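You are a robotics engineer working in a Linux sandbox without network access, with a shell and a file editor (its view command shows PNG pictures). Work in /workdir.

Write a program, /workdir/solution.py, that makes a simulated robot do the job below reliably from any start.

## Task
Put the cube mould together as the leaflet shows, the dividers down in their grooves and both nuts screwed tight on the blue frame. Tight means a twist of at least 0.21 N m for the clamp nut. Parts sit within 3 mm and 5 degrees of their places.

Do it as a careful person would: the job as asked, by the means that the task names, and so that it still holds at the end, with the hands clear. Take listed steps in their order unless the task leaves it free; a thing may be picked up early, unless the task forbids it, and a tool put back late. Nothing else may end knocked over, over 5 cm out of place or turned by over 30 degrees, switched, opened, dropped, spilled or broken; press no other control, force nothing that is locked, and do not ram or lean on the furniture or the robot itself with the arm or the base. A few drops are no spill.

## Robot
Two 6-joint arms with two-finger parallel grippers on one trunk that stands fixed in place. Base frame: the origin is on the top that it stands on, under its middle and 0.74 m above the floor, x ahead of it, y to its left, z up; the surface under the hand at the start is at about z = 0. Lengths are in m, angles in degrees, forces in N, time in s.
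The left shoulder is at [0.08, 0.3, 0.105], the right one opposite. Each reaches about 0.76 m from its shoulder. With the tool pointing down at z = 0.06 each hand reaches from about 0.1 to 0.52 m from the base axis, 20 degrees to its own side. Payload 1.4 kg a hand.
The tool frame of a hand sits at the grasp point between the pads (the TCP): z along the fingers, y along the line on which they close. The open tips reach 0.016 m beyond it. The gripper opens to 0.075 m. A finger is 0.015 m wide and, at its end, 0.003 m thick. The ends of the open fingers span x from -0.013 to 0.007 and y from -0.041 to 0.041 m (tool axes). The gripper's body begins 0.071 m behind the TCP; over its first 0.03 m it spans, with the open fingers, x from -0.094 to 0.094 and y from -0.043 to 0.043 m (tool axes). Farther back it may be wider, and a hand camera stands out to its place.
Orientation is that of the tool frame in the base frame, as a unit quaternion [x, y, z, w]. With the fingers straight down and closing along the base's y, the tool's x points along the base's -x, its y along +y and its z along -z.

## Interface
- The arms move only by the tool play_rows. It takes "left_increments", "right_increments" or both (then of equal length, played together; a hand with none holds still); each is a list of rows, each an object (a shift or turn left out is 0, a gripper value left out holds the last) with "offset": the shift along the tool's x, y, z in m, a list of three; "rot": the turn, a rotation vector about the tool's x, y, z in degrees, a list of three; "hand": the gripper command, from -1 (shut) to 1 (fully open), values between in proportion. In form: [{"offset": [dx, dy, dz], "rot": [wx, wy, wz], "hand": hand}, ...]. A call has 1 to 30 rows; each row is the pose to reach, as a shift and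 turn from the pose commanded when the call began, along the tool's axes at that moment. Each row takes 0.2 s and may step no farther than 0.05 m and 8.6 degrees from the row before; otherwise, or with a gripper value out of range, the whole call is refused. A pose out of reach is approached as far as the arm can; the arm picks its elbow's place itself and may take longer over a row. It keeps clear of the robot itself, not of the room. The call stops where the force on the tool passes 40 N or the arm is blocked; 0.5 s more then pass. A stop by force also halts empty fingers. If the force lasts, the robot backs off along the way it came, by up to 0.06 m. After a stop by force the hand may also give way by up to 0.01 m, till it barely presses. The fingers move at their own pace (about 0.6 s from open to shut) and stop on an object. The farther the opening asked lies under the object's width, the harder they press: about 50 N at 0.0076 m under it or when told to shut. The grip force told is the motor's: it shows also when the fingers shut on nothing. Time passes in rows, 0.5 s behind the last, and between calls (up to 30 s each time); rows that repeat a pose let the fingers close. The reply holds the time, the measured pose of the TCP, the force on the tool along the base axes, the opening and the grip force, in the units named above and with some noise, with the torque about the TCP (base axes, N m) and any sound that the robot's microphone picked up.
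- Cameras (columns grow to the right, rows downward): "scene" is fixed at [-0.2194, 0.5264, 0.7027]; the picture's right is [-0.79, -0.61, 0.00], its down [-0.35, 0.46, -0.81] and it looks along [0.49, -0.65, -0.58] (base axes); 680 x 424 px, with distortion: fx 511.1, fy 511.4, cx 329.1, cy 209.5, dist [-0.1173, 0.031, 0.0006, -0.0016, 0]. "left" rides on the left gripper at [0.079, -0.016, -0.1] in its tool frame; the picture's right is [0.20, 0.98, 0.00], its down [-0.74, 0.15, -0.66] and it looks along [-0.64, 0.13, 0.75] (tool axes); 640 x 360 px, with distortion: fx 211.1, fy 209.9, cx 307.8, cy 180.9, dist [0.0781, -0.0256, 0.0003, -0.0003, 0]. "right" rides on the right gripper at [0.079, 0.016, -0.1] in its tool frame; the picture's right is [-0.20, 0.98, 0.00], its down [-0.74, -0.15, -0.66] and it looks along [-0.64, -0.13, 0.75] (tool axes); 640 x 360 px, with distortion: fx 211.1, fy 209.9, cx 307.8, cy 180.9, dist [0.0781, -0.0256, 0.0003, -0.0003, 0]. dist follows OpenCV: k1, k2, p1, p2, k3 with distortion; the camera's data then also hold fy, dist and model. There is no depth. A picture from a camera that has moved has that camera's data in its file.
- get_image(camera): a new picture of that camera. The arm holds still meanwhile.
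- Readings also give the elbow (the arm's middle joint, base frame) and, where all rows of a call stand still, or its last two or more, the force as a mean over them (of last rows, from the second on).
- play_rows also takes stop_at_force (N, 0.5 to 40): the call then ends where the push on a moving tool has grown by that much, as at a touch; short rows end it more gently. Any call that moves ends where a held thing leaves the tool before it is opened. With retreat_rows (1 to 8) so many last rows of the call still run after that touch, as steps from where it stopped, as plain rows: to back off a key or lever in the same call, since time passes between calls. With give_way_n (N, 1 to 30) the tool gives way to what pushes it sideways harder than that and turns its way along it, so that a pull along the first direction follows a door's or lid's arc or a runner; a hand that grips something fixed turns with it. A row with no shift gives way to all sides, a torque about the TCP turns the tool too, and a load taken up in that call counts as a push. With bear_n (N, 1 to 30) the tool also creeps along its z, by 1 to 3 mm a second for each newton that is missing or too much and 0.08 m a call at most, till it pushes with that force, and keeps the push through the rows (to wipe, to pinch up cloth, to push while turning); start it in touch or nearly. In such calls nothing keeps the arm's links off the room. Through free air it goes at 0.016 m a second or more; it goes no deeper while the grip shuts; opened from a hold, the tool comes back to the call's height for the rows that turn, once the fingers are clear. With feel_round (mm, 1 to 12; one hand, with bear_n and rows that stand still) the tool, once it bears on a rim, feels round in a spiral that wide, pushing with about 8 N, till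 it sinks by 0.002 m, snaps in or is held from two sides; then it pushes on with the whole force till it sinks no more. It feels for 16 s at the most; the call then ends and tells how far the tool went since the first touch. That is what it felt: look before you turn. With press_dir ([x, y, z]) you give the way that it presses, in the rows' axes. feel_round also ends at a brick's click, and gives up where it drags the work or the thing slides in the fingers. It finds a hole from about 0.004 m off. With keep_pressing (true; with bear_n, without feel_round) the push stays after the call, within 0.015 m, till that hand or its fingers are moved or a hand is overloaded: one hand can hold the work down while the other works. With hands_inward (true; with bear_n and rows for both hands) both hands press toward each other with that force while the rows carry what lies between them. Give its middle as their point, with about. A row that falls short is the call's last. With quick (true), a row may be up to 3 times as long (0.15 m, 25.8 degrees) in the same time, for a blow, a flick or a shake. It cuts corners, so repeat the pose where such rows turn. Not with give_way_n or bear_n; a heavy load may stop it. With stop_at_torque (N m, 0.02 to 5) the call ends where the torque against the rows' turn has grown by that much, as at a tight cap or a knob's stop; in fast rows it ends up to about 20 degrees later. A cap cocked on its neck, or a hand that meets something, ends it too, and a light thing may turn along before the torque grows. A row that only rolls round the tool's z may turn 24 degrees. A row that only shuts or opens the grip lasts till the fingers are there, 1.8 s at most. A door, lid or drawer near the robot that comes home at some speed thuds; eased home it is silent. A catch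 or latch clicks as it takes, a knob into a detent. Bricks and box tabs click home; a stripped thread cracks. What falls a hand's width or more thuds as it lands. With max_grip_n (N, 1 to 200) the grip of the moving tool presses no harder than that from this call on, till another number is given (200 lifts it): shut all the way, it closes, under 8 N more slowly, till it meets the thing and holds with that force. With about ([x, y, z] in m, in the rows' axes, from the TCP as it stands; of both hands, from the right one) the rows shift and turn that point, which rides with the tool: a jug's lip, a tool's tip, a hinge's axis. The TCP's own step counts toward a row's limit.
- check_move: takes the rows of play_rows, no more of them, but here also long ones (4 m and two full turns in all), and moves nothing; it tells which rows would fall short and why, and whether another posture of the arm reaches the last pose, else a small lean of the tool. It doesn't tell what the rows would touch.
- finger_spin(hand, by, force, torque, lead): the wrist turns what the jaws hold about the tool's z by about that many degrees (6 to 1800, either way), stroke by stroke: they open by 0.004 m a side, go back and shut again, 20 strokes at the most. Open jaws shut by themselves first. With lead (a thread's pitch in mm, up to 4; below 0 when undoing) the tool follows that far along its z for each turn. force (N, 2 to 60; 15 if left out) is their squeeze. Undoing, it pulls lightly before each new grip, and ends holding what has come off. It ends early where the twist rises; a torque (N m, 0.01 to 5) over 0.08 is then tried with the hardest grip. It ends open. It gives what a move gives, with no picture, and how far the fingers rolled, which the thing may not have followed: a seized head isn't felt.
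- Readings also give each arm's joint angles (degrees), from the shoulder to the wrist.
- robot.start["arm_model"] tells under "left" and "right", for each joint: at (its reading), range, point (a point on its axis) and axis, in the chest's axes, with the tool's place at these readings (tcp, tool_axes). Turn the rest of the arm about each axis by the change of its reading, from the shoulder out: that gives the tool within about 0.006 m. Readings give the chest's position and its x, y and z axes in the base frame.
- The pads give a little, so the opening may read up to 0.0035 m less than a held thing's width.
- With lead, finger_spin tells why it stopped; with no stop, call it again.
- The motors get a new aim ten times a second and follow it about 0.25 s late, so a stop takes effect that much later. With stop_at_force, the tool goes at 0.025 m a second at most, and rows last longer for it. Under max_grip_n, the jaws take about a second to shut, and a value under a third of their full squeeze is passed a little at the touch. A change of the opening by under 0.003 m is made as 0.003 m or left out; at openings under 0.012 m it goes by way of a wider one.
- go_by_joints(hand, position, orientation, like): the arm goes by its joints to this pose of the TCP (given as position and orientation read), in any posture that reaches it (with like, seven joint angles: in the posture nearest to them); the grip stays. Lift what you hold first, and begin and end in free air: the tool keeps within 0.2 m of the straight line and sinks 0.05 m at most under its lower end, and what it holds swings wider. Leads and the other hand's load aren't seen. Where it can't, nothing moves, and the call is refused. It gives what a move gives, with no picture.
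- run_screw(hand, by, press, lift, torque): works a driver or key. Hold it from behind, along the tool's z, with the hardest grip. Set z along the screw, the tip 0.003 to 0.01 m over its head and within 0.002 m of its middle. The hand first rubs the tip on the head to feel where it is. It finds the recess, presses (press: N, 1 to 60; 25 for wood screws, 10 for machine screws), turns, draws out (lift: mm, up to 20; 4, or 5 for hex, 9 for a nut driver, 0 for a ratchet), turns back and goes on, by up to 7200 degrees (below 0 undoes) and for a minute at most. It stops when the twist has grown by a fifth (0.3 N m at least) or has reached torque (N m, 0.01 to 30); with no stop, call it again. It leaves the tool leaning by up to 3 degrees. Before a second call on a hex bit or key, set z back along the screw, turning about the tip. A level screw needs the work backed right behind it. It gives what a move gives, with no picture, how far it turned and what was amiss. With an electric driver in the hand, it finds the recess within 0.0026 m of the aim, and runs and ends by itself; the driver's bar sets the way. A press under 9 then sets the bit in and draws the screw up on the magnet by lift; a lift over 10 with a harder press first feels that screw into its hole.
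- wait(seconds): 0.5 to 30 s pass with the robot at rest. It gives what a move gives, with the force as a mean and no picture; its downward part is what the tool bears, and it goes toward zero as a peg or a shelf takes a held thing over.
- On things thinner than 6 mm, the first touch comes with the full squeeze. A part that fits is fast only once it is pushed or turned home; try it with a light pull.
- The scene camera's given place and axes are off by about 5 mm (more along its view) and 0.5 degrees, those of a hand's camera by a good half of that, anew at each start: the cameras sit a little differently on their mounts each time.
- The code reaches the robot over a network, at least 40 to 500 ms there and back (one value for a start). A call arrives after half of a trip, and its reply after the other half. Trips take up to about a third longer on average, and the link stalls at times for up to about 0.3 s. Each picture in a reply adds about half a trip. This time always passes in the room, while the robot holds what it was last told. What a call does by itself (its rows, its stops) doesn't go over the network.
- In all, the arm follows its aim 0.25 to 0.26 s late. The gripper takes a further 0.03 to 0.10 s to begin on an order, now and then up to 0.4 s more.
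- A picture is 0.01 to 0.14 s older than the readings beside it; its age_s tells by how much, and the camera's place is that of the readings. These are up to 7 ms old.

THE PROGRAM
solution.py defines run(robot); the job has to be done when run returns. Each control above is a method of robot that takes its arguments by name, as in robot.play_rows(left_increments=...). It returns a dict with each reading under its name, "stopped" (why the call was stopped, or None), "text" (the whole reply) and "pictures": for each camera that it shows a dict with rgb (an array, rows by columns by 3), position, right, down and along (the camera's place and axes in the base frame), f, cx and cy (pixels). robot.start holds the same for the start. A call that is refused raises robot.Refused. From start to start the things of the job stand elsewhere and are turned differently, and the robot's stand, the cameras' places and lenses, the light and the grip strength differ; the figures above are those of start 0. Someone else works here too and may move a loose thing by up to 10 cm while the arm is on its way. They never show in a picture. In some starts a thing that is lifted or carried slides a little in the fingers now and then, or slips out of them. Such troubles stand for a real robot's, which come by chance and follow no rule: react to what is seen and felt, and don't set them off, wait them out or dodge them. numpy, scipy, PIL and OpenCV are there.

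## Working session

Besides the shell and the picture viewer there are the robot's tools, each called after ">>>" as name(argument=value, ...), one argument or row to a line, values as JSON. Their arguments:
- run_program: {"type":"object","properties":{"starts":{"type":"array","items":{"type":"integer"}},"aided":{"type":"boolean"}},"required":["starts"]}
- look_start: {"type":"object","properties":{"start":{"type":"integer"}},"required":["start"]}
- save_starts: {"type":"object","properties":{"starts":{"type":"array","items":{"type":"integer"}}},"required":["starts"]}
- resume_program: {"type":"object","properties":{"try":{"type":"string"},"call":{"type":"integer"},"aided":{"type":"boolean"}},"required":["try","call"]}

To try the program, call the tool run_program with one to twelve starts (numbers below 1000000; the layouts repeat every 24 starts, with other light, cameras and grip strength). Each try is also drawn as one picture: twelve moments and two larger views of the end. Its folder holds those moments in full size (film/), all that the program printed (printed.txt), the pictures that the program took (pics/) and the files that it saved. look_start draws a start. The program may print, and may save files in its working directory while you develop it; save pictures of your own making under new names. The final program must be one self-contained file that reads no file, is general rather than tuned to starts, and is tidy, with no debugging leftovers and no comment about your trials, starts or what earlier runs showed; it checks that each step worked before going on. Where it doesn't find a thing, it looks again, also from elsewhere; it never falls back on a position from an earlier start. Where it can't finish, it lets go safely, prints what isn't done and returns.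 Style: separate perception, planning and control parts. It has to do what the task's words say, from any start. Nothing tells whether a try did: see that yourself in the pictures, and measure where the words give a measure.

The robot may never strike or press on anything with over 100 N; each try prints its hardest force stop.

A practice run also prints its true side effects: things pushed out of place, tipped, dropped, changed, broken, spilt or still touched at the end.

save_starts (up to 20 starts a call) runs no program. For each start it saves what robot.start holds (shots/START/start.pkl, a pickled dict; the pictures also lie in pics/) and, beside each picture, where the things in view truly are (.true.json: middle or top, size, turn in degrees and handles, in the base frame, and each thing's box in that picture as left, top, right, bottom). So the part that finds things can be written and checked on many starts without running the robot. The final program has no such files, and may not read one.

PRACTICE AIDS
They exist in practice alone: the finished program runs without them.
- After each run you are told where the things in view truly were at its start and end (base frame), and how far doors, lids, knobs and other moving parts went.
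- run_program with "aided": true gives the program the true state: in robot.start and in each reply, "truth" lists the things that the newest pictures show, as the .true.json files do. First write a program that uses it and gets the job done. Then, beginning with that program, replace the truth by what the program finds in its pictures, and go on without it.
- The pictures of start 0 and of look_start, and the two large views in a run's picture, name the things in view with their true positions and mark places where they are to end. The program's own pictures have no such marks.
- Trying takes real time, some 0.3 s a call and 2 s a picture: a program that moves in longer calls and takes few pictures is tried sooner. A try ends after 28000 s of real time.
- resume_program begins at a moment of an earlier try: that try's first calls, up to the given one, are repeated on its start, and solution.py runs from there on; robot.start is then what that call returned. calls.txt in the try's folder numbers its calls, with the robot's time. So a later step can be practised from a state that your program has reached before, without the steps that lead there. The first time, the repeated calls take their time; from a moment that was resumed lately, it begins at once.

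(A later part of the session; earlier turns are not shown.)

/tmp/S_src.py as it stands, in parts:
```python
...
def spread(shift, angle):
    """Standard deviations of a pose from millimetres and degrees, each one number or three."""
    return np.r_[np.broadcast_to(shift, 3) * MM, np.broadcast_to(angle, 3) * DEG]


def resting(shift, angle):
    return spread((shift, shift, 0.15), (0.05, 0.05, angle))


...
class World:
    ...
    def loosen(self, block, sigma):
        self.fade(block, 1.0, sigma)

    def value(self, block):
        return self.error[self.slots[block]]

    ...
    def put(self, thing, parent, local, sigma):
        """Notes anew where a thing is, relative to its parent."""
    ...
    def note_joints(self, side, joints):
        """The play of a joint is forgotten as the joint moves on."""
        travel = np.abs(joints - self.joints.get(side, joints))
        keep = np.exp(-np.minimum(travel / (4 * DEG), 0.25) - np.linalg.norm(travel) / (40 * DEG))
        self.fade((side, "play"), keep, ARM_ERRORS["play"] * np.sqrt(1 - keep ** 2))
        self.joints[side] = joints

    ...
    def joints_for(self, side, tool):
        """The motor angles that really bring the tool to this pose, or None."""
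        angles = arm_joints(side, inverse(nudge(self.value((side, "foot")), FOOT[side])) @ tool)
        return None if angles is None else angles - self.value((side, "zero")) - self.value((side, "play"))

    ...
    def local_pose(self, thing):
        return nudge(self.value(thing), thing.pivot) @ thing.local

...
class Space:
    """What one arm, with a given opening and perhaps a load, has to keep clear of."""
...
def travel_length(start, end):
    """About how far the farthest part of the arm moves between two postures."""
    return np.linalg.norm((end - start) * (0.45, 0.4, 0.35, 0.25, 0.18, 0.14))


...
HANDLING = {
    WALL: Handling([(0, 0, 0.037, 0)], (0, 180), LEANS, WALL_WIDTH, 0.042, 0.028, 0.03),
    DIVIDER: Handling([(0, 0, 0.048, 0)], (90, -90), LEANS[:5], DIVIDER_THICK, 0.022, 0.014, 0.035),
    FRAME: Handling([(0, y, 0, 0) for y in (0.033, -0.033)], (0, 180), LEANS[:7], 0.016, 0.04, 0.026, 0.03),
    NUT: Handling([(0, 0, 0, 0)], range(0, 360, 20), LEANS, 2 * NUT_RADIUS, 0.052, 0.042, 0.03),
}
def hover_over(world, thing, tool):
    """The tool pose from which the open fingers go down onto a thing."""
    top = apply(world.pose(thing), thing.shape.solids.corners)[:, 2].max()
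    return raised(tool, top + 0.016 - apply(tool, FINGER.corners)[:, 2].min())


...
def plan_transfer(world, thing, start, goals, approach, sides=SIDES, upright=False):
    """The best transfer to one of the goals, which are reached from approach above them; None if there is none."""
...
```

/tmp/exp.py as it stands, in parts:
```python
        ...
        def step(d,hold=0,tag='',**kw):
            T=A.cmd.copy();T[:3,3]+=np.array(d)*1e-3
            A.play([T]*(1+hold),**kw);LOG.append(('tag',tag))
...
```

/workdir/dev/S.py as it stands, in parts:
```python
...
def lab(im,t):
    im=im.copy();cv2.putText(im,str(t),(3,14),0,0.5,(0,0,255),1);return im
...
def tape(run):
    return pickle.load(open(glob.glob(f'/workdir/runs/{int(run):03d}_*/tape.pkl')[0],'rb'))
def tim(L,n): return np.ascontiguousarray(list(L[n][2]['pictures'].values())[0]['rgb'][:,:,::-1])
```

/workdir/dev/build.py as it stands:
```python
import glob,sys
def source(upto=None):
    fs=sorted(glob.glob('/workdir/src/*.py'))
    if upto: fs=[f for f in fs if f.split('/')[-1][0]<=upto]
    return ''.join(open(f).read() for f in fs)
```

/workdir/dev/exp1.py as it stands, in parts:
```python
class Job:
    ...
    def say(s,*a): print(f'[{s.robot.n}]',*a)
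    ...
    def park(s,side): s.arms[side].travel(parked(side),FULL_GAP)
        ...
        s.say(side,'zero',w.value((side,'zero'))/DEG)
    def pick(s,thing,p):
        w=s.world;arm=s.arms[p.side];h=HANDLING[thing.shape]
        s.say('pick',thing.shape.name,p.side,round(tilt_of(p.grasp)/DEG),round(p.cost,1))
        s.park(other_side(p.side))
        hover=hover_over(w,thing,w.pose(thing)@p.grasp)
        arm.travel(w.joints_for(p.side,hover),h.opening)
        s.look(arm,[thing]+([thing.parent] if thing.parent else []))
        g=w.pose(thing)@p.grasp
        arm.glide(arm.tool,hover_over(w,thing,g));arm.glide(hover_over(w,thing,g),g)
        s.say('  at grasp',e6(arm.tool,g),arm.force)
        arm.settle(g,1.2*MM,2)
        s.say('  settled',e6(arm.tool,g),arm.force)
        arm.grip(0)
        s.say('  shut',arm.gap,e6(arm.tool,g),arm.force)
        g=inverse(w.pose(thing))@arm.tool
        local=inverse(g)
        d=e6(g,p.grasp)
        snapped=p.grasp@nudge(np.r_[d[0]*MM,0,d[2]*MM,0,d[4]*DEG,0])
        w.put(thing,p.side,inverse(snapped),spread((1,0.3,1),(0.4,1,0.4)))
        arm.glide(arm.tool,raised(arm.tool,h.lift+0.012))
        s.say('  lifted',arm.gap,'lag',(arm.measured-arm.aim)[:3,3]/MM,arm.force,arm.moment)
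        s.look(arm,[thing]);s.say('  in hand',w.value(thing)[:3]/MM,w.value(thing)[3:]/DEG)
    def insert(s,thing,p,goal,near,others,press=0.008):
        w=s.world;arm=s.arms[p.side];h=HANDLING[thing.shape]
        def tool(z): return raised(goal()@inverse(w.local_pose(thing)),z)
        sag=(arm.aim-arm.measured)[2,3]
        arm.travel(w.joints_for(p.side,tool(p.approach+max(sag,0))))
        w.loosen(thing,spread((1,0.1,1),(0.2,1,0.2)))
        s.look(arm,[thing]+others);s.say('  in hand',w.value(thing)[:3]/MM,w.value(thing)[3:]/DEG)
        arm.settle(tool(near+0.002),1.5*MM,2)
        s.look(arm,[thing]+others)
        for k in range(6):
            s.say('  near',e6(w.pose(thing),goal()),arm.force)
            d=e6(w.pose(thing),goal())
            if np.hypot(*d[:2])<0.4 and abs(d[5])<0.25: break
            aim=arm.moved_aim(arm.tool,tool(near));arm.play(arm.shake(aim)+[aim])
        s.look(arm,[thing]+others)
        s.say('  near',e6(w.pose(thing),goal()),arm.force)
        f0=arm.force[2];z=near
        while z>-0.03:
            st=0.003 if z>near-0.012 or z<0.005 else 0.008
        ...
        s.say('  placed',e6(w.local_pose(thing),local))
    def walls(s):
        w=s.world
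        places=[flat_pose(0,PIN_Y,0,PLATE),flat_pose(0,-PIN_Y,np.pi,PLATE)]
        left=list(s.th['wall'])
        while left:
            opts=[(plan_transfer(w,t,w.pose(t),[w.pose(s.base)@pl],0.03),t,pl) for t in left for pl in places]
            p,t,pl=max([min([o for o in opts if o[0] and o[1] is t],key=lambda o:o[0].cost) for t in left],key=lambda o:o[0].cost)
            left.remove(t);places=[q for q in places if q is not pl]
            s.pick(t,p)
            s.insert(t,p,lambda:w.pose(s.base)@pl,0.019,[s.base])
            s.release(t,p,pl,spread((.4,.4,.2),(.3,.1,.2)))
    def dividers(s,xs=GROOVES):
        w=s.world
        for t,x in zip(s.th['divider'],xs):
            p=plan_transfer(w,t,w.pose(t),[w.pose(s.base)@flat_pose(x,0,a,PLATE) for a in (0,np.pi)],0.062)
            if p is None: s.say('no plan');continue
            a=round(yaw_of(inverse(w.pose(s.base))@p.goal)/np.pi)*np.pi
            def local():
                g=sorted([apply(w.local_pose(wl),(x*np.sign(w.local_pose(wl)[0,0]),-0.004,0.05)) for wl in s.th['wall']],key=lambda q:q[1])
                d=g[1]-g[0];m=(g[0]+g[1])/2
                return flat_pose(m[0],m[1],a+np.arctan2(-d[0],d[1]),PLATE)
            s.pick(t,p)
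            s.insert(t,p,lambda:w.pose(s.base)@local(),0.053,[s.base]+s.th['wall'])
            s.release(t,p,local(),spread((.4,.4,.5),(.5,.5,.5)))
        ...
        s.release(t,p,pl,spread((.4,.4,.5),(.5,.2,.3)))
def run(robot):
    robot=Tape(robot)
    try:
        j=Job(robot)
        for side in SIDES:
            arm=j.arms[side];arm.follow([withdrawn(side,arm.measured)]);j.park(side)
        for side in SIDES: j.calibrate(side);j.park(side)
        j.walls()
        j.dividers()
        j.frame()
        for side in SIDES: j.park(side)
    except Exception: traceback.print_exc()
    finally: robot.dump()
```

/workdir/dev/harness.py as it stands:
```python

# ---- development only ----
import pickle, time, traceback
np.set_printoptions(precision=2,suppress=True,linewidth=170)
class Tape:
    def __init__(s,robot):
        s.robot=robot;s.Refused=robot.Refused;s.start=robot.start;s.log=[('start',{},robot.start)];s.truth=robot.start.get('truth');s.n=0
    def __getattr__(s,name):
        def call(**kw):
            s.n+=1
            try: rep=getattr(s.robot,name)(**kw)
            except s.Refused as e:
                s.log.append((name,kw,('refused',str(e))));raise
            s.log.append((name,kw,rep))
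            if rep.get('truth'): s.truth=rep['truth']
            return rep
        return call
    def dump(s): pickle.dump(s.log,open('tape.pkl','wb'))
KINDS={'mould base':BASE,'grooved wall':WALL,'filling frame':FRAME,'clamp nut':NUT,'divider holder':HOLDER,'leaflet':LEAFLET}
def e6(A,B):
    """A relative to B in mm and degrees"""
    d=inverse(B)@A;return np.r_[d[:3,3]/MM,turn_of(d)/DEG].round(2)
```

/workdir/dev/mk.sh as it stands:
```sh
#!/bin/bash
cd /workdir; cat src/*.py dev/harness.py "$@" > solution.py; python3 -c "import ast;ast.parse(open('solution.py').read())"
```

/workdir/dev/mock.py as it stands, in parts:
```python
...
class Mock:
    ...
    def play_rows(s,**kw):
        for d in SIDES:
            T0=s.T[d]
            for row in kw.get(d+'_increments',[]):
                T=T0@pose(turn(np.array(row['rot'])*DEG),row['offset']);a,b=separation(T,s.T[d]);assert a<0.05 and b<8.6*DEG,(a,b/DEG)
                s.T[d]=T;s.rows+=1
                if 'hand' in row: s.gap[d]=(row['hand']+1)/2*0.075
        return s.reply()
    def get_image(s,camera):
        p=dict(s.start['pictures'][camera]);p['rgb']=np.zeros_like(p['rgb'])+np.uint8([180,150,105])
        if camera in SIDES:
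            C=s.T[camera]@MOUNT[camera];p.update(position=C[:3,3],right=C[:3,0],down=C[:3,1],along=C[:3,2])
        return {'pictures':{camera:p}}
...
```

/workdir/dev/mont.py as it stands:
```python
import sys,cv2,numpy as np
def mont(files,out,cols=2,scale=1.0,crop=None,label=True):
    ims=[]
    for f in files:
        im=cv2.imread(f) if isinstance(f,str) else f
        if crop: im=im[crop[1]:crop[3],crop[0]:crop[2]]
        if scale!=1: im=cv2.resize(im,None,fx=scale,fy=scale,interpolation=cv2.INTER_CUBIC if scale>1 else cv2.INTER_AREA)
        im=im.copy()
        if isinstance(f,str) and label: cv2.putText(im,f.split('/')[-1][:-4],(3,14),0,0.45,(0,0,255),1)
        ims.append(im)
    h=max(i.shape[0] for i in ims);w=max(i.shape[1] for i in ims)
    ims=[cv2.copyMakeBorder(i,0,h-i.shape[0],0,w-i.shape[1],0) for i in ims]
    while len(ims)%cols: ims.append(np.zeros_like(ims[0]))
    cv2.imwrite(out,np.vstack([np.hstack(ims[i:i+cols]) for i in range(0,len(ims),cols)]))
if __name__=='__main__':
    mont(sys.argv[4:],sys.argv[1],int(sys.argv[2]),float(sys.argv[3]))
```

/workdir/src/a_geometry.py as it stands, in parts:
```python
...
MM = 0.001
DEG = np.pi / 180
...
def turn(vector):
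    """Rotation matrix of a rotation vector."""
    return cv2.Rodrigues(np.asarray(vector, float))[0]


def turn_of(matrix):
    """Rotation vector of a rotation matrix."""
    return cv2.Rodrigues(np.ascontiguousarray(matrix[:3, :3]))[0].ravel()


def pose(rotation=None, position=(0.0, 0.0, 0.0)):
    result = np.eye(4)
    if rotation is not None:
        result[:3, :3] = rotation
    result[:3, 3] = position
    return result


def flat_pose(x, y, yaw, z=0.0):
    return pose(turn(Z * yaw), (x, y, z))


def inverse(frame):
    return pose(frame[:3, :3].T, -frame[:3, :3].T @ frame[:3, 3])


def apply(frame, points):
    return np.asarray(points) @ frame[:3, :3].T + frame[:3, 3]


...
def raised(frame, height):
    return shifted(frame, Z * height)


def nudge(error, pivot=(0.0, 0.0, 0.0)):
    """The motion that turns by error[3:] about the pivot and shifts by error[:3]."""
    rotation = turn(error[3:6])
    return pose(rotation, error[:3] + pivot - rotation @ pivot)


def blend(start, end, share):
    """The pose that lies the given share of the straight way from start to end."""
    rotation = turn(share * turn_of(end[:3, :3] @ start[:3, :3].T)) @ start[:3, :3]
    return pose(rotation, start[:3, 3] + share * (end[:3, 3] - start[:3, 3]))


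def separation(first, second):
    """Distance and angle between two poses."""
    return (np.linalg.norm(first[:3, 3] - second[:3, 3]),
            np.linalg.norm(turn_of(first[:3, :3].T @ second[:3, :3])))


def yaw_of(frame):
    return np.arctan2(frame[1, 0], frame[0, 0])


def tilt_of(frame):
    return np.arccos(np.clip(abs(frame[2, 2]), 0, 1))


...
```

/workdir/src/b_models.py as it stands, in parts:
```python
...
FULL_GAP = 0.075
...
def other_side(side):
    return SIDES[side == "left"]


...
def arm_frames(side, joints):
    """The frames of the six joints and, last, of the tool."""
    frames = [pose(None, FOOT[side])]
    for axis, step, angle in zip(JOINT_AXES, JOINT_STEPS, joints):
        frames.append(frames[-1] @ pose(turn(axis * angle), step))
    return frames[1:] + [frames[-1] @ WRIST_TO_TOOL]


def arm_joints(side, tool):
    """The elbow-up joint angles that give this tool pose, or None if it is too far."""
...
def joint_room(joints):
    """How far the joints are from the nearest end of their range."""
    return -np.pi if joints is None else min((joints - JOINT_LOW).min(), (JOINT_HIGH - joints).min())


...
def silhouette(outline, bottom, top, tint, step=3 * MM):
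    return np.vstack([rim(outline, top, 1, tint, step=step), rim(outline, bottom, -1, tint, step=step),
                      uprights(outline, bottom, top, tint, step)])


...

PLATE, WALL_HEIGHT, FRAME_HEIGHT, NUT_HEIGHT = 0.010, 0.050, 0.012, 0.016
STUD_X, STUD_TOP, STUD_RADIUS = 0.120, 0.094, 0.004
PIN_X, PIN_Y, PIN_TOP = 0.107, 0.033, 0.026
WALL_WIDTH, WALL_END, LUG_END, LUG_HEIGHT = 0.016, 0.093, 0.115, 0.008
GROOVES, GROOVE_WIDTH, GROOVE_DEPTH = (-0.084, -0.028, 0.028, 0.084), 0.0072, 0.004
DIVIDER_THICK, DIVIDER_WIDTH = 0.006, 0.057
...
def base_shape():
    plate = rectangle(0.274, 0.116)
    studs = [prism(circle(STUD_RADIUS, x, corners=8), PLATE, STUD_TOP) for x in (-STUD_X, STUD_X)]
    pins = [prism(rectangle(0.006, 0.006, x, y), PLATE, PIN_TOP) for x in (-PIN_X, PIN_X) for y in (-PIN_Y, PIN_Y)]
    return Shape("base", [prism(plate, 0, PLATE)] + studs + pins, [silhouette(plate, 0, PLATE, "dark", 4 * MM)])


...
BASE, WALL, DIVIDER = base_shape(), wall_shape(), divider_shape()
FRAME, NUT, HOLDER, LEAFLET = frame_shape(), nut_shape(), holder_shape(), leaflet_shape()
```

View /workdir/pics/m.png

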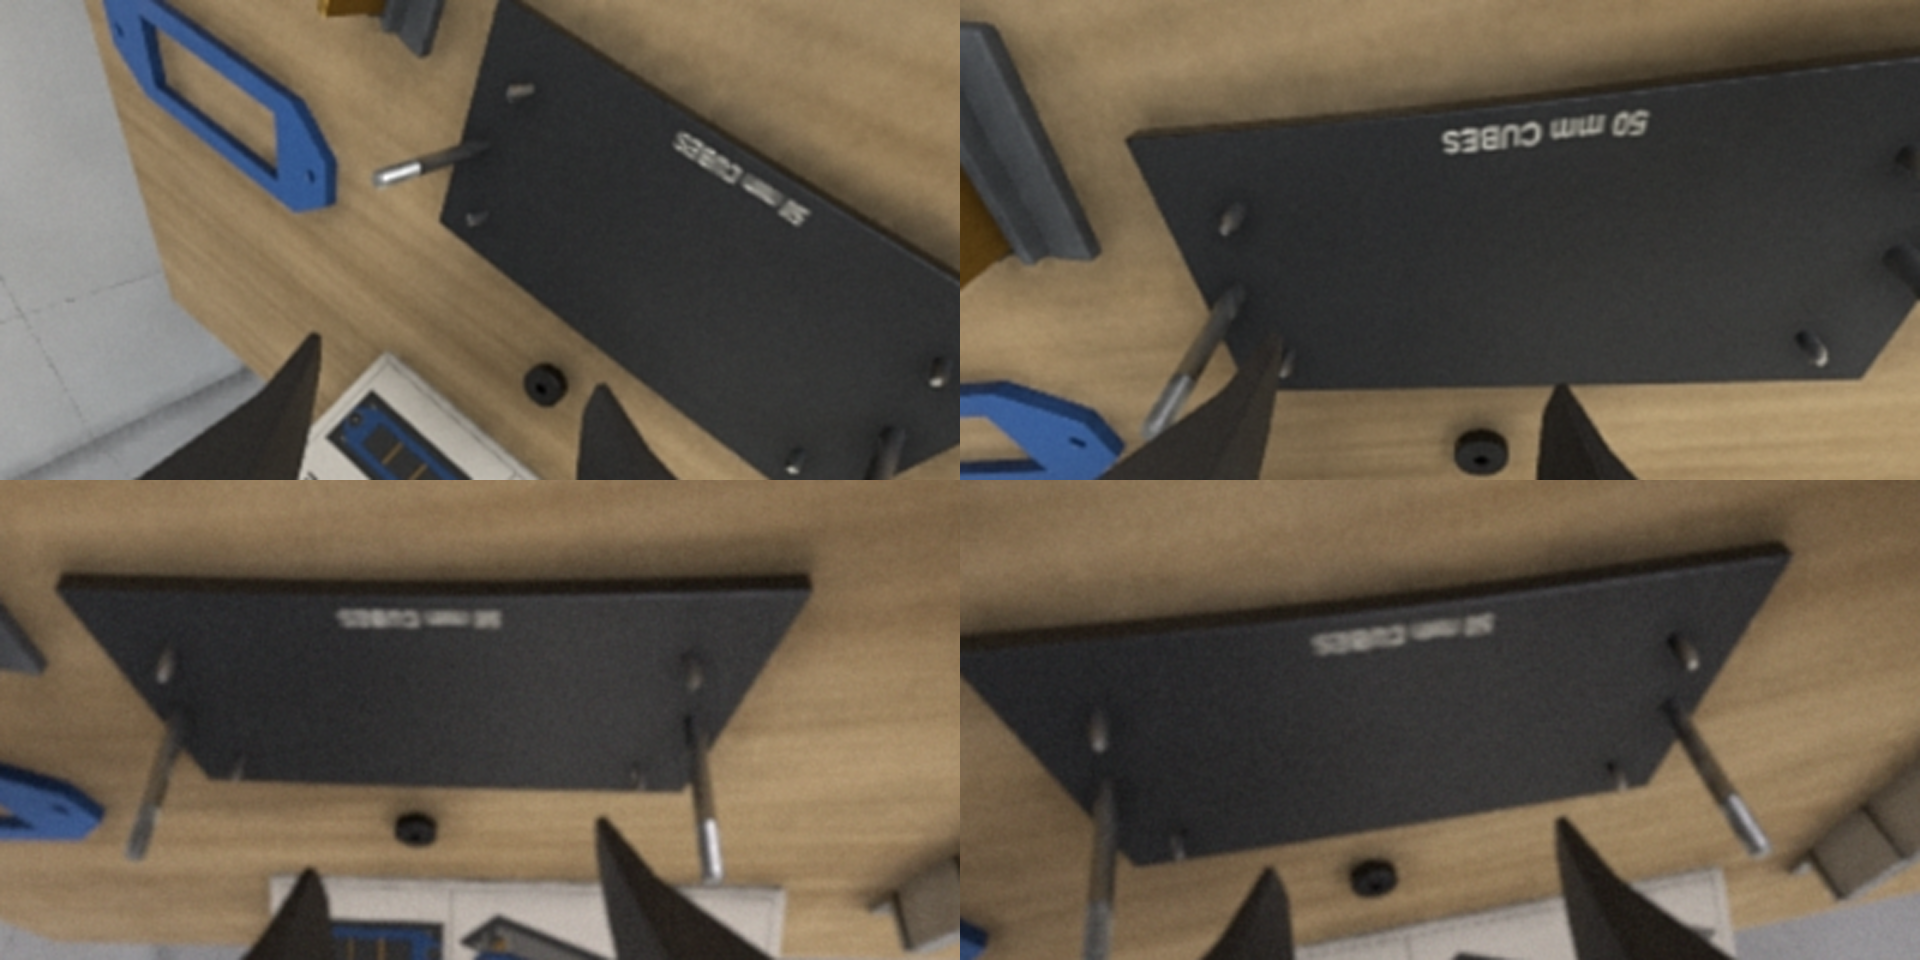

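```bash
cd /workdir; python3 - <<'E'
s=open('src/b_models.py').read()
s=s.replace("PLATE, WALL_HEIGHT, FRAME_HEIGHT, NUT_HEIGHT = 0.010,","PLATE, WALL_HEIGHT, FRAME_HEIGHT, NUT_HEIGHT = 0.012,")
s=s.replace("0.107, 0.033, 0.026","0.107, 0.033, 0.028")
s=s.replace('[silhouette(plate, 0, PLATE, "dark", 4 * MM)]','[silhouette(plate, 0.002, PLATE, "dark", 4 * MM)]')
open('src/b_models.py','w').write(s)
s=open('src/a_geometry.py').read()
s=s.replace('''def yaw_of(''','''def offset(frame, reference):
    """Shift and turn (six numbers, base axes) that take the reference to the frame."""
    return np.r_[frame[:3, 3] - reference[:3, 3], turn_of(frame[:3, :3] @ reference[:3, :3].T)]


def displaced(frame, change):
    """The frame moved by such an offset."""
    return pose(turn(change[3:]) @ frame[:3, :3], frame[:3, 3] + change[:3])


def yaw_of(''')
open('src/a_geometry.py','w').write(s)
E
cat > src/f_arm.py <<'E'
# ======================================================================================
# Control: one arm
# ======================================================================================

ROW_SHIFT, ROW_TURN, MOST_ROWS = 0.04, 8 * DEG, 30
SIDEWAYS = np.array([1, 1, 0, 0, 0, 1])


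class Trouble(Exception):
    """A step did not go as planned."""


class Arm:
    """Moves one arm. It keeps the pose last commanded (the aim), which has to lead the soft arm by its sag."""

    def __init__(self, robot, world, side):
        self.robot, self.world, self.side = robot, world, side
        self.skew, self.sag = np.zeros(6), np.zeros(6)
        self.note(robot.start)
        self.aim = self.measured

    def note(self, reply):
        self.measured = pose(Rotation.from_quat(reply[f"{self.side}_orientation"]).as_matrix(),
                             reply[f"{self.side}_position"])
        self.force = np.array(reply[f"{self.side}_ft_force"])
        self.moment = np.array(reply[f"{self.side}_moment"])
        self.world.gaps[self.side] = reply[f"{self.side}_finger_gap"]
        self.world.note_joints(self.side, arm_joints(self.side, self.measured) + self.skew)

    @property
    def gap(self):
        return self.world.gaps[self.side]

    @property
    def joints(self):
        return self.world.joints[self.side]

    @property
    def tool(self):
        """Where the tool really is."""
        return self.world.pose(self.side)

    def look(self):
        view = self.world.view(self.side, self.robot.get_image(camera=self.side)["pictures"][self.side])
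        self.skew = view.joints - arm_joints(self.side, self.measured)
        return view

    def play(self, aims, opening=None, **options):
        """Goes through the aims, one to a row, with rows in between where a step is too long."""
        aims = [aim for start, end in itertools.pairwise([self.aim] + aims) for aim in line(start, end, ROW_SHIFT)]
        grip = {} if opening is None else {"hand": float(np.clip(2 * opening / FULL_GAP - 1, -1, 1))}
        for first in range(0, len(aims), MOST_ROWS):
            batch = aims[first:first + MOST_ROWS]
            steps = [inverse(self.aim) @ aim for aim in batch]
            rows = [{"offset": step[:3, 3].tolist(), "rot": (turn_of(step) / DEG).tolist(), **grip} for step in steps]
            reply = self.robot.play_rows(**{f"{self.side}_increments": rows}, **options)
            self.note(reply)
            self.aim = batch[-1]
            if reply["stopped"] or "out of reach" in reply["text"]:
                self.aim = self.measured
                raise Trouble(f"the {self.side} arm was stopped: {reply['stopped'] or 'out of reach'}")

    def grip(self, opening, **options):
        self.play([self.aim] * 4, opening, **options)

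    def aim_at(self, joints):
        return displaced(arm_frames(self.side, joints - self.skew)[-1], self.sag)

    def aim_for(self, tool):
        """The aim that brings the tool really to this pose."""
        joints = self.world.joints_for(self.side, tool)
        if joint_room(joints) < 0.5 * DEG:
            raise Trouble(f"the {self.side} arm cannot reach there")
        return self.aim_at(joints)

    def follow(self, route, opening=None, pace=1.0):
        """Goes through postures, straight in joint space, easing into the last."""
        aims, start = [self.aim], self.joints
        for end in route:
            count = int(travel_length(start, end) / (0.004 * pace)) + 2
            fine = [self.aim_at(joints) for joints in np.linspace(start, end, count)]
            for index, (here, ahead) in enumerate(itertools.pairwise(fine)):
                shift, angle = separation(aims[-1], ahead)
                easing = min(pace, 0.25 + 0.05 * (count - index)) if end is route[-1] else pace
                if shift > ROW_SHIFT * easing or angle > ROW_TURN * easing:
                    aims.append(here)
            aims.append(fine[-1])
            start = end
        self.play(aims[1:] + aims[-1:], opening)

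    def travel(self, joints, opening=None, pace=1.0):
        """Goes to a posture by a free route."""
        route = Space(self.world, self.side, max(self.gap, opening or 0)).route(self.joints, joints)
        if route is None:
            raise Trouble(f"the {self.side} arm has no free route")
        self.follow(route, opening, pace)

    def trace(self, tools, step=0.01, opening=None, **options):
        """Takes the tool straight through these true poses."""
        aims = [self.aim] + [self.aim_for(tool) for tool in tools]
        aims = [aim for start, end in itertools.pairwise(aims) for aim in line(start, end, step)]
        self.play(aims + aims[-1:], opening, **options)

    def allow_for_miss(self, tool, gain=0.8):
        """Takes the tool's miss of this pose into the sag."""
        self.sag += gain * offset(tool, self.tool)

    def settle(self, tool, tolerance=1.2 * MM, tries=3):
        """Goes straight to a pose in free air and corrects the aim until the tool is really there."""
        for attempt in range(tries + 1):
            self.trace([tool])
            shift, angle = separation(self.tool, tool)
            if shift + 0.03 * angle < tolerance or attempt == tries:
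                break
            self.allow_for_miss(tool)

    def relax(self):
        """Stops pushing or carrying: the aim goes to where the arm is."""
        self.sag = np.zeros(6)
        self.play(line(self.aim, self.measured, 0.006))


def line(start, end, step):
    """Poses along the straight way between two poses, without the first."""
    shift, angle = separation(start, end)
    count = int(max(shift / step, angle / min(ROW_TURN, step * 5))) + 1
    return [blend(start, end, (index + 1) / count) for index in range(count)]


E
python3 - <<'E'
s=open('/workdir/dev/exp1.py').read()
a=s.index("    def pick(s,thing,p):");b=s.index("    def walls(s):")
s=s[:a]+'''    def pick(s,thing,p):
        w=s.world;arm=s.arms[p.side];h=HANDLING[thing.shape]
        s.say('pick',thing.shape.name,p.side,round(tilt_of(p.grasp)/DEG),round(p.cost,1))
        s.park(other_side(p.side))
        hover=hover_over(w,thing,w.pose(thing)@p.grasp)
        arm.travel(w.joints_for(p.side,hover),h.opening)
        s.look(arm,[thing]+([thing.parent] if thing.parent else []))
        g=w.pose(thing)@p.grasp
        arm.settle(hover_over(w,thing,g),2*MM,1);arm.settle(g,1.5*MM,2)
        arm.grip(0)
        s.say('  shut',arm.gap,e6(arm.tool,g),arm.force)
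        d=e6(inverse(w.pose(thing))@arm.tool,p.grasp)
        snapped=p.grasp@nudge(np.r_[d[0]*MM,0,d[2]*MM,0,d[4]*DEG,0])
        w.put(thing,p.side,inverse(snapped),spread((1,0.3,1),(0.4,1,0.4)))
        arm.sag[:]=0
        up=raised(arm.tool,h.lift+0.012);arm.trace([up]);arm.allow_for_miss(up,0.8)
        s.say('  lifted',arm.gap,'sag',arm.sag[:3]/MM,arm.sag[3:]/DEG,arm.force,arm.moment)
    def tool_for(s,thing,P): return P@inverse(s.world.local_pose(thing))
    def approach(s,thing,p,goal,others):
        w=s.world;arm=s.arms[p.side]
        arm.travel(w.joints_for(p.side,s.tool_for(thing,raised(goal(),p.approach))))
        w.loosen(thing,spread((1,0.1,1),(0.2,1,0.2)))
        s.look(arm,[thing]+others);s.say('  in hand',w.value(thing)[:3]/MM,w.value(thing)[3:]/DEG)
    def work_in(s,arm,thing,entry,feet,level,sway,sizes=(0,1,1.3,1.6,2,2,2.5)):
        w=s.world
        for k,size in enumerate(sizes):
            t=np.arange(1,17)/8*2*np.pi
            ch=np.zeros((16,6));ch[:,0]=np.sin(t)*sway[0]*MM;ch[:,1]=np.sin(t+np.pi/2*(-1)**k)*sway[1]*MM;ch[:,5]=np.sin(t*1.5)*sway[2]*DEG
            P=[displaced(entry,np.r_[entry[:3,:3]@c[:3]*(1,1,0),c[3:]]*size) for c in ch] if size else []
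            arm.trace([s.tool_for(thing,q) for q in P+[entry]],0.004 if size else 0.002)
            z=apply(w.pose(thing),feet)[:,2]-level
            s.say('   work',size,z/MM,e6(w.pose(thing),entry),arm.force)
            if z.max()<-0.002: return k
            arm.allow_for_miss(s.tool_for(thing,entry),0.6*SIDEWAYS)
        return None
    def seat(s,arm,thing,goal):
        w=s.world
        arm.trace([s.tool_for(thing,raised(goal,-0.005-max(arm.sag[2],0)))],0.005)
        s.say('  seated',e6(w.pose(thing),goal),arm.force)
    def release(s,thing,p,local,sigma):
        w=s.world;arm=s.arms[p.side];h=HANDLING[thing.shape]
        arm.relax()
        arm.grip(h.release)
        w.put(thing,s.base,local,sigma);w.loosen(s.base,resting(.3,.2)*(1,1,0,0,0,1))
        arm.trace([raised(arm.tool,0.05)])
        s.look(arm,[s.base]+[t for t in w.things if t.parent is s.base])
        s.say('  placed',e6(w.local_pose(thing),local))
'''+s[b:]
s=s.replace('''            s.insert(t,p,lambda:w.pose(s.base)@pl,0.019,[s.base])
''','''            goal=lambda:w.pose(s.base)@pl;arm=s.arms[p.side]
            s.approach(t,p,goal,[s.base]);arm.settle(s.tool_for(t,raised(goal(),0.021)))
            s.seat(arm,t,goal())
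''')
a=s.index("    def dividers(s");b=s.index("def run(robot)")
s=s[:a]+'''    def dividers(s,xs=GROOVES,repeat=3):
        w=s.world
        for t,x in zip(s.th['divider'],xs):
            p=plan_transfer(w,t,w.pose(t),[w.pose(s.base)@flat_pose(x,0,a,PLATE) for a in (0,np.pi)],0.07)
            if p is None: s.say('no plan');continue
            arm=s.arms[p.side]
            a=round(yaw_of(inverse(w.pose(s.base))@p.goal)/np.pi)*np.pi
            def local():
                g=sorted([apply(w.local_pose(wl),(x*np.sign(w.local_pose(wl)[0,0]),-0.004,0.05)) for wl in s.th['wall']],key=lambda q:q[1])
                d=g[1]-g[0];m=(g[0]+g[1])/2
                return flat_pose(m[0],m[1],a+np.arctan2(-d[0],d[1]),PLATE)
            goal=lambda:w.pose(s.base)@local()
            s.pick(t,p)
            s.approach(t,p,goal,[s.base]+s.th['wall'])
            for rep in range(repeat):
                sign=np.sign(p.grasp[1,0])*(1 if rep%2==0 else -1)
                corner=np.array([0,sign*DIVIDER_WIDTH/2,0])
                def way(out,z,tilt): return goal()@nudge(np.r_[0,sign*out,WALL_HEIGHT+z,-sign*tilt*DEG,0,0],corner)
                top=PLATE+WALL_HEIGHT
                arm.settle(s.tool_for(t,way(-0.0015,0.004,12)))
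                s.look(arm,[t,s.base]+s.th['wall'])
                k1=s.work_in(arm,t,way(-0.0015,-0.007,12),[corner],top,(2,0,0))
                k2=None
                if k1 is not None:
                    arm.trace([s.tool_for(t,way(0.0005,-0.008,11)),s.tool_for(t,way(0.001,-0.009,6))],0.003)
                    k2=s.work_in(arm,t,way(0.001,-0.011,4),[corner,-corner],top,(2,0,0.7))
                s.say('RESULT divider',k1,k2)
                if k2 is not None:
                    arm.trace([s.tool_for(t,way(0,-0.018,0))],0.003)
                    if rep==repeat-1: break
                arm.trace([s.tool_for(t,way(0,0.02,0))],0.005);arm.allow_for_miss(s.tool_for(t,way(0,0.02,0)))
            if k2 is None: raise Trouble('x')
            s.seat(arm,t,goal())
            s.release(t,p,local(),spread((.4,.4,.5),(.5,.5,.5)))
    def frame(s,repeat=6):
        w=s.world;t=s.th['frame'][0]
        p=plan_transfer(w,t,w.pose(t),[w.pose(s.base)@flat_pose(0,0,a,0.062) for a in (0,np.pi)],0.046)
        pl=inverse(w.pose(s.base))@p.goal;goal=lambda:w.pose(s.base)@pl;arm=s.arms[p.side]
        s.pick(t,p)
        s.approach(t,p,goal,[s.base]+s.th['wall'])
        holes=np.array([(STUD_X,0,0),(-STUD_X,0,0)])
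        for rep in range(repeat):
            arm.settle(s.tool_for(t,raised(goal(),0.037)))
            w.loosen(t,spread((.3,0.1,.3),(0.2,1,0.2)))
            s.look(arm,[t,s.base]+s.th['wall']);s.say('  in hand',w.value(t)[:3]/MM,w.value(t)[3:]/DEG)
            k=s.work_in(arm,t,raised(goal(),0.025),holes,STUD_TOP,(1.5,1.5,0.5))
            s.say('RESULT frame',k)
            if k is not None and rep>=repeat-2: break
            arm.trace([s.tool_for(t,raised(goal(),0.046))],0.005);arm.allow_for_miss(s.tool_for(t,raised(goal(),0.046)))
        if k is None: raise Trouble('x')
        s.seat(arm,t,goal())
        s.release(t,p,pl,spread((.4,.4,.5),(.5,.2,.3)))
'''+s[b:]
open('/workdir/dev/exp1.py','w').write(s)
E
cat >> dev/harness.py <<'E'
import copyreg
def shape_named(n): return {s.name:s for s in (BASE,WALL,DIVIDER,FRAME,NUT,HOLDER,LEAFLET)}[n]
E
dev/mk.sh dev/exp1.py;time python3 dev/mock.py 7 | grep -v 'down\|look' | tail -20
```

```text
[22] pick wall left 12 0.4
[28]   shut 0.0 [-0. -0. -0.  0.  0.  0.] [0 0 0]
[29]   lifted 0.0 sag [0. 0. 0.] [0. 0. 0.] [0 0 0] [0 0 0]
[31]   in hand [0. 0. 0.] [0. 0. 0.]
[33]   seated [-0. -0. -5.  0.  0.  0.] [0 0 0]
[37]   placed [0. 0. 0. 0. 0. 0.]
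[37] pick wall left 0 0.2
[43]   shut 0.0 [-0.  0.  0.  0.  0.  0.] [0 0 0]
[44]   lifted 0.0 sag [-0.  0.  0.] [0. 0. 0.] [0 0 0] [0 0 0]
[46]   in hand [0. 0. 0.] [0. 0. 0.]
[48]   seated [-0.  0. -5.  0.  0.  0.] [0 0 0]
[52]   placed [0. 0. 0. 0. 0. 0.]
[52] pick divider right 12 0.5
[58]   shut 0.0 [-0. -0. -0.  0.  0.  0.] [0 0 0]
[59]   lifted 0.0 sag [ 0.  0. -0.] [0. 0. 0.] [0 0 0] [0 0 0]
[61]   in hand [0. 0. 0.] [0. 0. 0.]
[64]    work 0 [-7.] [ 0. -0.  0.  0.  0.  0.] [0 0 0]
[66]    work 0 [-11.    -7.02] [0. 0. 0. 0. 0. 0.] [0 0 0]
[66] RESULT divider 0 0
rows 387Traceback (most recent call last):
  File "/workdir/solution.py", line 1277, in run
    j.dividers()
    ~~~~~~~~~~^^
  File "/workdir/solution.py", line 1236, in dividers
    arm.settle(s.tool_for(t,way(-0.0015,0.004,12)))
    ~~~~~~~~~~^^^^^^^^^^^^^^^^^^^^^^^^^^^^^^^^^^^^^
  File "/workdir/solution.py", line 1086, in settle
    self.trace([tool])
    ~~~~~~~~~~^^^^^^^^
  File "/workdir/solution.py", line 1075, in trace
    aims = [self.aim] + [self.aim_for(tool) for tool in tools]
                         ~~~~~~~~~~~~^^^^^^
  File "/workdir/solution.py", line 1048, in aim_for
    raise Trouble(f"the {self.side} arm cannot reach there")
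Trouble: the right arm cannot reach there

real	0m9.668s
user	0m12.840s
sys	0m0.076s
```

```bash
cd /workdir; python3 - <<'E'
s=open('/workdir/dev/exp1.py').read()
s=s.replace('''                sign=np.sign(p.grasp[1,0])*(1 if rep%2==0 else -1)
''','''                rooms={sg:joint_room(w.joints_for(p.side,s.tool_for(t,goal()@nudge(np.r_[0,0,0.054,-sg*12*DEG,0,0],np.array([0,sg*DIVIDER_WIDTH/2,0]))))) for sg in (1,-1)}
                ok=[sg for sg in rooms if rooms[sg]>2*DEG];sign=ok[rep%len(ok)]
''')
open('/workdir/dev/exp1.py','w').write(s)
E
dev/mk.sh dev/exp1.py;time python3 dev/mock.py 7 | grep -v 'down\|look' | tail -8
```

```text
[212]    work 0 [-7. -7.] [ 0. -0.  0.  0.  0.  0.] [0 0 0]
[212] RESULT frame 0
[215]   in hand [0. 0. 0.] [0. 0. 0.]
[216]    work 0 [-7. -7.] [ 0. -0.  0.  0.  0.  0.] [0 0 0]
[216] RESULT frame 0
[217]   seated [ 0. -0. -5.  0.  0.  0.] [0 0 0]
[221]   placed [0. 0. 0. 0. 0. 0.]
rows 1202
real	0m14.345s
user	0m21.665s
sys	0m0.092s
```

>>> run_program(
  starts=[7],
  aided=true,
)

```text
start 7: the program ran to its end; ended at 486 s after 259 calls; force stops 0; side effects: none; picture: runs/009_start7/film.png
truly, at the start (base frame, m): mould base middle [0.304, -0.065, 0.047], turned -95.0 degrees; grooved wall middle [0.232, 0.256, 0.025], turned 85.0 degrees; grooved wall middle [0.44, 0.267, 0.025], turned -4.0 degrees; mould divider middle [0.232, -0.255, 0.035], turned -103.0 degrees; mould divider middle [0.222, -0.298, 0.035], turned -103.0 degrees; mould divider middle [0.212, -0.341, 0.035], turned -103.0 degrees; mould divider middle [0.202, -0.384, 0.035], turned -103.0 degrees; filling frame middle [0.374, -0.45, 0.006], turned -92.0 degrees; clamp nut middle [0.409, -0.094, 0.008], turned 112.0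 degrees; clamp nut middle [0.091, 0.116, 0.008], turned 162.0 degrees; divider holder middle [0.217, -0.32, 0.011], turned -103.0 degrees; leaflet middle [0.601, -0.037, 0.133], turned -93.0 degrees
truly, at the end (base frame, m): mould base middle [0.304, -0.065, 0.047], turned -95.0 degrees; grooved wall middle [0.271, -0.062, 0.037], turned 85.0 degrees; grooved wall middle [0.337, -0.068, 0.037], turned -95.0 degrees; mould divider middle [0.311, 0.019, 0.037], turned -96.0 degrees; mould divider middle [0.306, -0.037, 0.037], turned -95.0 degrees; mould divider middle [0.301, -0.093, 0.037], turned -95.0 degrees; mould divider middle [0.296, -0.149, 0.037], turned -95.0 degrees; filling frame middle [0.303, -0.066, 0.068], turned 85.0 degrees; clamp nut middle [0.409, -0.094, 0.008], turned 112.0 degrees; divider holder middle [0.217, -0.32, 0.011], turned -103.0 degrees
 -2.55  0.65 -1.21 -0.11  0.32] [ 1.5  0.6 -0.9]
[192] RESULT divider 0 0
[197]   look divider:32/47 base:49/52 wall:198/204 wall:170/171
[198]    work 0 [-6.47] [ 0.06 -0.22  0.71  0.14 -0.05 -0.01] [ 1.   1.1 -0.5]
[200]    work 0 [-11.04  -6.  ] [-0.08  1.86  0.42  1.06  0.1   0.07] [-0.9  0.  -1.3]
[200] RESULT divider 0 0
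[206]   look divider:34/47 base:80/87 wall:200/211 wall:165/167
[207]    work 0 [-5.66] [ 0.65 -0.7   1.43 -0.32  0.06  0.33] [ 0.4  1.4 -1.1]
[209]    work 0 [-10.75  -5.43] [-0.03 -1.66  0.85 -1.35  0.26 -0.05] [ 1.8  0.5 -0.6]
[209] RESULT divider 0 0
[211]   seated [-0.55 -1.16 -0.74 -0.74  0.78  0.27] [-0.2  0.   3.4]
[215]   look base:62/66 wall:200/203 wall:166/170 divider:22/23 divider:19/24 divider:35/45 divider:17/23
[215]   placed [ 0.12 -0.    0.02  0.06  0.16 -0.5 ]
[215] pick frame right 0 0.4
[218]   look frame:246/251
[222]   shut 0.0158 [-0.18  0.21 -0.81 -0.35 -0.17 -0.22] [ 0.4 -0.2  1.5]
[223]   lifted 0.0158 sag [ 0.83 -0.55 10.64] [-0.27 -0.7   0.13] [ 0.7  0.3 -4.3] [ 0.03 -0.15  0.03]
[225]   look frame:169/174 base:41/42 wall:42/42 wall:128/128
[225]   in hand [-0.49 -0.48  0.1 ] [0.41 0.01 0.16]
[229]   look frame:162/174 base:38/40 wall:11/11 wall:124/125
[229]   in hand [-0.52 -0.48 -0.09] [0.25 0.08 0.19]
[230]    work 0 [-4.86 -6.76] [ 0.12 -1.06  1.16 -0.04 -0.42 -0.  ] [ 0.7  1.8 -1.6]
[230] RESULT frame 0
[236]   look frame:166/172 base:38/41 wall:44/44 wall:121/123
[236]   in hand [-0.57 -0.56  0.04] [0.34 0.   0.24]
[237]    work 0 [-8.66 -9.3 ] [-0.23 -0.2  -2.01  0.2  -0.12 -0.15] [ 0.5 -0.1 -3.5]
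[237] RESULT frame 0
[240]   look frame:169/173 base:37/41 wall:45/45 wall:128/128
[240]   in hand [-0.5  -0.57 -0.03] [ 0.29 -0.01  0.23]
[241]    work 0 [-6.41 -5.46] [-1.11  0.03  1.03  0.16  0.25 -0.32] [ 1.2  0.4 -2.5]
[241] RESULT frame 0
[244]   look frame:166/173 base:35/40 wall:45/45 wall:126/126
[244]   in hand [-0.48 -0.54 -0.13] [ 0.25 -0.02  0.18]
[245]    work 0 [-6.21 -5.78] [-0.47  0.11  0.97  0.24  0.13 -0.16] [ 0.9  0.1 -2.6]
[245] RESULT frame 0
[251]   look frame:163/174 base:38/40 wall:44/44 wall:123/125
[251]   in hand [-0.57 -0.55 -0.11] [0.22 0.04 0.23]
[252]    work 0 [-4.54 -6.13] [ 0.18 -0.77  1.62  0.1  -0.35 -0.19] [ 0.2  1.4 -3.2]
[252] RESULT frame 0
[253]   seated [-0.25 -0.97 -1.31 -0.39 -0.68 -0.18] [2.  4.  4.3]
[257]   look base:31/35 wall:0/0 wall:0/0 frame:138/140 divider:0/0 divider:9/13 divider:15/40 divider:0/0
[257]   placed [ 0.39 -0.44 -0.22  1.27  0.07 -0.15]
```

```bash
cd /workdir; grep -v 'look\|in hand' runs/009_start7/printed.txt | head -90 | cut -c1-150; python3 - <<'E'
import sys
sys.path.insert(0,'dev')
from S import *
L=tape(9)
mont([lab(tim(L,n),n) for n in (215,229,251,257)],'pics/m.png',2,1.5)
E
```

```text
[12] left zero [-0.56  0.33  0.66  1.13  3.44 -3.96]
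[21] right zero [-0.    0.36  0.41  0.27 -0.8   0.18]
[22] pick wall left 12 0.4
[29]   shut 0.0158 [ 0.22  0.29 -0.01 -0.02 -0.09 -0.01] [2.1 0.3 1.4]
[30]   lifted 0.0158 sag [ 4.05 -0.97 11.07] [-0.2  -1.73 -0.16] [ 0.  -0.1 -4.6] [-0.01 -0.03  0.04]
[37]   seated [ 0.11 -0.12 -0.08  1.17 -1.02 -0.01] [ 1.5 -2.5  3. ]
[41]   placed [ 0.08  0.05  0.07  0.   -0.02 -0.12]
[41] pick wall left 0 0.0
[47]   shut 0.0158 [ 0.35 -0.41 -0.46  0.27 -0.03  0.02] [ 0.1 -1.1  1.2]
[48]   lifted 0.0158 sag [ 1.52 -0.86  5.1 ] [-0.04 -0.68 -0.13] [-0.1 -0.2 -4.2] [0.05 0.01 0.02]
[55]   seated [ 0.61 -0.    0.05 -0.74  0.69 -0.19] [ 2.6 -5.9  4.7]
[59]   placed [ 0.16  0.03 -0.12  0.05 -0.    0.15]
[59] pick divider right 12 0.4
[65]   shut 0.0058 [ 0.6  -0.13 -0.75  0.1   0.08 -0.16] [0.1 0.5 1.5]
[66]   lifted 0.0058 sag [ 1.54 -0.11  3.06] [ 0.06 -0.52  0.12] [-0.1 -0.3 -1.1] [ 0.02 -0.01 -0.01]
[73]    work 0 [-7.19] [ 0.17  0.65 -0.26  0.27  0.07  0.02] [ 0.9  1.2 -1.4]
[75]    work 0 [-8.86 -3.46] [ 0.77  3.61  2.55  1.44  0.09 -0.15] [-0.8 -0.3 -1.8]
[75] RESULT divider 0 0
[82]    work 0 [-4.55] [ 0.32  0.9   2.31  0.1   0.07 -0.01] [ 0.   0.9 -0.4]
[84]    work 0 [-8.52 -3.3 ] [ 0.43  3.19  2.83  1.26  0.05 -0.07] [ 0.8  0.6 -0.9]
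[84] RESULT divider 0 0
[90]    work 0 [-4.89] [-0.34  0.22  2.06  0.01  0.31  0.13] [ 1.6  0.6 -0.1]
[92]    work 0 [-7.7  -2.35] [0.13 2.67 3.75 1.39 0.3  0.11] [-0.7 -1.5 -2.1]
[92] RESULT divider 0 0
[94]   seated [-0.17  0.9  -0.75  1.12  0.37  0.22] [-0.8 -1.8  2.4]
[98]   placed [ 0.12 -0.    0.03  0.12  0.16 -0.8 ]
[98] pick divider right 0 0.7
[105]   shut 0.0058 [ 0.07  0.26  0.14 -0.02 -0.21  0.02] [0.2 0.1 1.6]
[106]   lifted 0.0058 sag [ 0.54 -0.15  2.98] [ 0.09 -0.24  0.03] [ 0.6 -0.1 -2.2] [ 0.02 -0.05 -0.01]
[113]    work 0 [-5.81] [ 0.25  0.52  1.23  0.32  0.14 -0.07] [ 0.9  0.1 -1.2]
[115]    work 0 [-9.23 -4.08] [1.02 3.02 2.12 1.18 0.09 0.03] [ 1.1  2.9 -0.1]
[115] RESULT divider 0 0
[122]    work 0 [-5.47] [-0.19  1.19  1.36  0.15  0.05  0.05] [ 0.7  1.1 -1.8]
[124]    work 0 [-7.92 -2.38] [ 0.5   2.67  3.66  1.58  0.22 -0.08] [-0.8 -0.2 -1.1]
[124] RESULT divider 0 0
[129]    work 0 [-5.54] [-0.25 -0.04  0.95 -1.05  0.16  0.27] [ 0.9  0.9 -1.4]
[131]    work 0 [-9.9  -5.43] [0.27 1.43 1.23 0.5  0.21 0.13] [-0.8 -0.4 -0.9]
[131] RESULT divider 0 0
[133]   seated [-0.16  1.03 -0.32  0.36  0.27 -0.11] [2.  1.2 3.3]
[137]   placed [-0.06  0.   -0.01  0.04 -0.08 -0.34]
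[137] pick divider right 0 1.0
[144]   shut 0.0058 [ 1.41 -1.44 -0.51  0.01  0.09 -0.12] [1.1 0.9 0.9]
[145]   lifted 0.0058 sag [ 0.26 -0.72  3.09] [-0.01 -0.23 -0.08] [-0.3  1.  -1.5] [ 0.01 -0.04 -0.01]
[151]    work 0 [-5.2] [-0.33  0.11  1.85  0.08 -0.03 -0.37] [ 0.8  0.7 -1.3]
[153]    work 0 [-11.25  -5.98] [ 0.02  1.91  0.26  1.31 -0.07 -0.41] [-1.4 -0.2 -1.5]
[153] RESULT divider 0 0
[159]    work 0 [-5.38] [ 0.15 -0.03  1.57 -0.19  0.36  0.1 ] [ 1.3  0.3 -0.6]
[161]    work 0 [-10.28  -5.37] [-0.06  1.5   1.09  0.94  0.05 -0.14] [-0.7 -1.  -1.5]
[161] RESULT divider 0 0
[167]    work 0 [-5.72] [-0.61  0.08  1.42  0.25 -0.16 -0.19] [ 0.5 -0.7 -0.8]
[169]    work 0 [-10.15  -5.03] [ 0.02  1.83  1.3   1.15 -0.33 -0.24] [-0.5 -0.2 -2.8]
[169] RESULT divider 0 0
[171]   seated [ 0.87  1.73  0.14  1.12 -0.03 -0.28] [3.1 3.5 3.9]
[175]   placed [ 0.22  0.    0.05 -0.02  0.3   0.11]
[175] pick divider right 0 0.5
[182]   shut 0.0058 [-0.14 -0.38  0.1  -0.03 -0.11 -0.  ] [0.  0.  0.9]
[183]   lifted 0.0058 sag [0.19 0.34 2.79] [ 0.01 -0.2   0.02] [ 0.   1.6 -2.5] [ 0.   -0.02 -0.02]
[190]    work 0 [-4.07] [-0.11 -1.21  2.78 -0.01 -0.19  0.  ] [ 1.1 -0.1 -0.9]
[192]    work 0 [-10.81  -5.64] [-0.05 -2.55  0.65 -1.21 -0.11  0.32] [ 1.5  0.6 -0.9]
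[192] RESULT divider 0 0
[198]    work 0 [-6.47] [ 0.06 -0.22  0.71  0.14 -0.05 -0.01] [ 1.   1.1 -0.5]
[200]    work 0 [-11.04  -6.  ] [-0.08  1.86  0.42  1.06  0.1   0.07] [-0.9  0.  -1.3]
[200] RESULT divider 0 0
[207]    work 0 [-5.66] [ 0.65 -0.7   1.43 -0.32  0.06  0.33] [ 0.4  1.4 -1.1]
[209]    work 0 [-10.75  -5.43] [-0.03 -1.66  0.85 -1.35  0.26 -0.05] [ 1.8  0.5 -0.6]
[209] RESULT divider 0 0
[211]   seated [-0.55 -1.16 -0.74 -0.74  0.78  0.27] [-0.2  0.   3.4]
[215]   placed [ 0.12 -0.    0.02  0.06  0.16 -0.5 ]
[215] pick frame right 0 0.4
[222]   shut 0.0158 [-0.18  0.21 -0.81 -0.35 -0.17 -0.22] [ 0.4 -0.2  1.5]
[223]   lifted 0.0158 sag [ 0.83 -0.55 10.64] [-0.27 -0.7   0.13] [ 0.7  0.3 -4.3] [ 0.03 -0.15  0.03]
[230]    work 0 [-4.86 -6.76] [ 0.12 -1.06  1.16 -0.04 -0.42 -0.  ] [ 0.7  1.8 -1.6]
[230] RESULT frame 0
[237]    work 0 [-8.66 -9.3 ] [-0.23 -0.2  -2.01  0.2  -0.12 -0.15] [ 0.5 -0.1 -3.5]
[237] RESULT frame 0
[241]    work 0 [-6.41 -5.46] [-1.11  0.03  1.03  0.16  0.25 -0.32] [ 1.2  0.4 -2.5]
[241] RESULT frame 0
[245]    work 0 [-6.21 -5.78] [-0.47  0.11  0.97  0.24  0.13 -0.16] [ 0.9  0.1 -2.6]
[245] RESULT frame 0
[252]    work 0 [-4.54 -6.13] [ 0.18 -0.77  1.62  0.1  -0.35 -0.19] [ 0.2  1.4 -3.2]
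[252] RESULT frame 0
[253]   seated [-0.25 -0.97 -1.31 -0.39 -0.68 -0.18] [2.  4.  4.3]
[257]   placed [ 0.39 -0.44 -0.22  1.27  0.07 -0.15]
```

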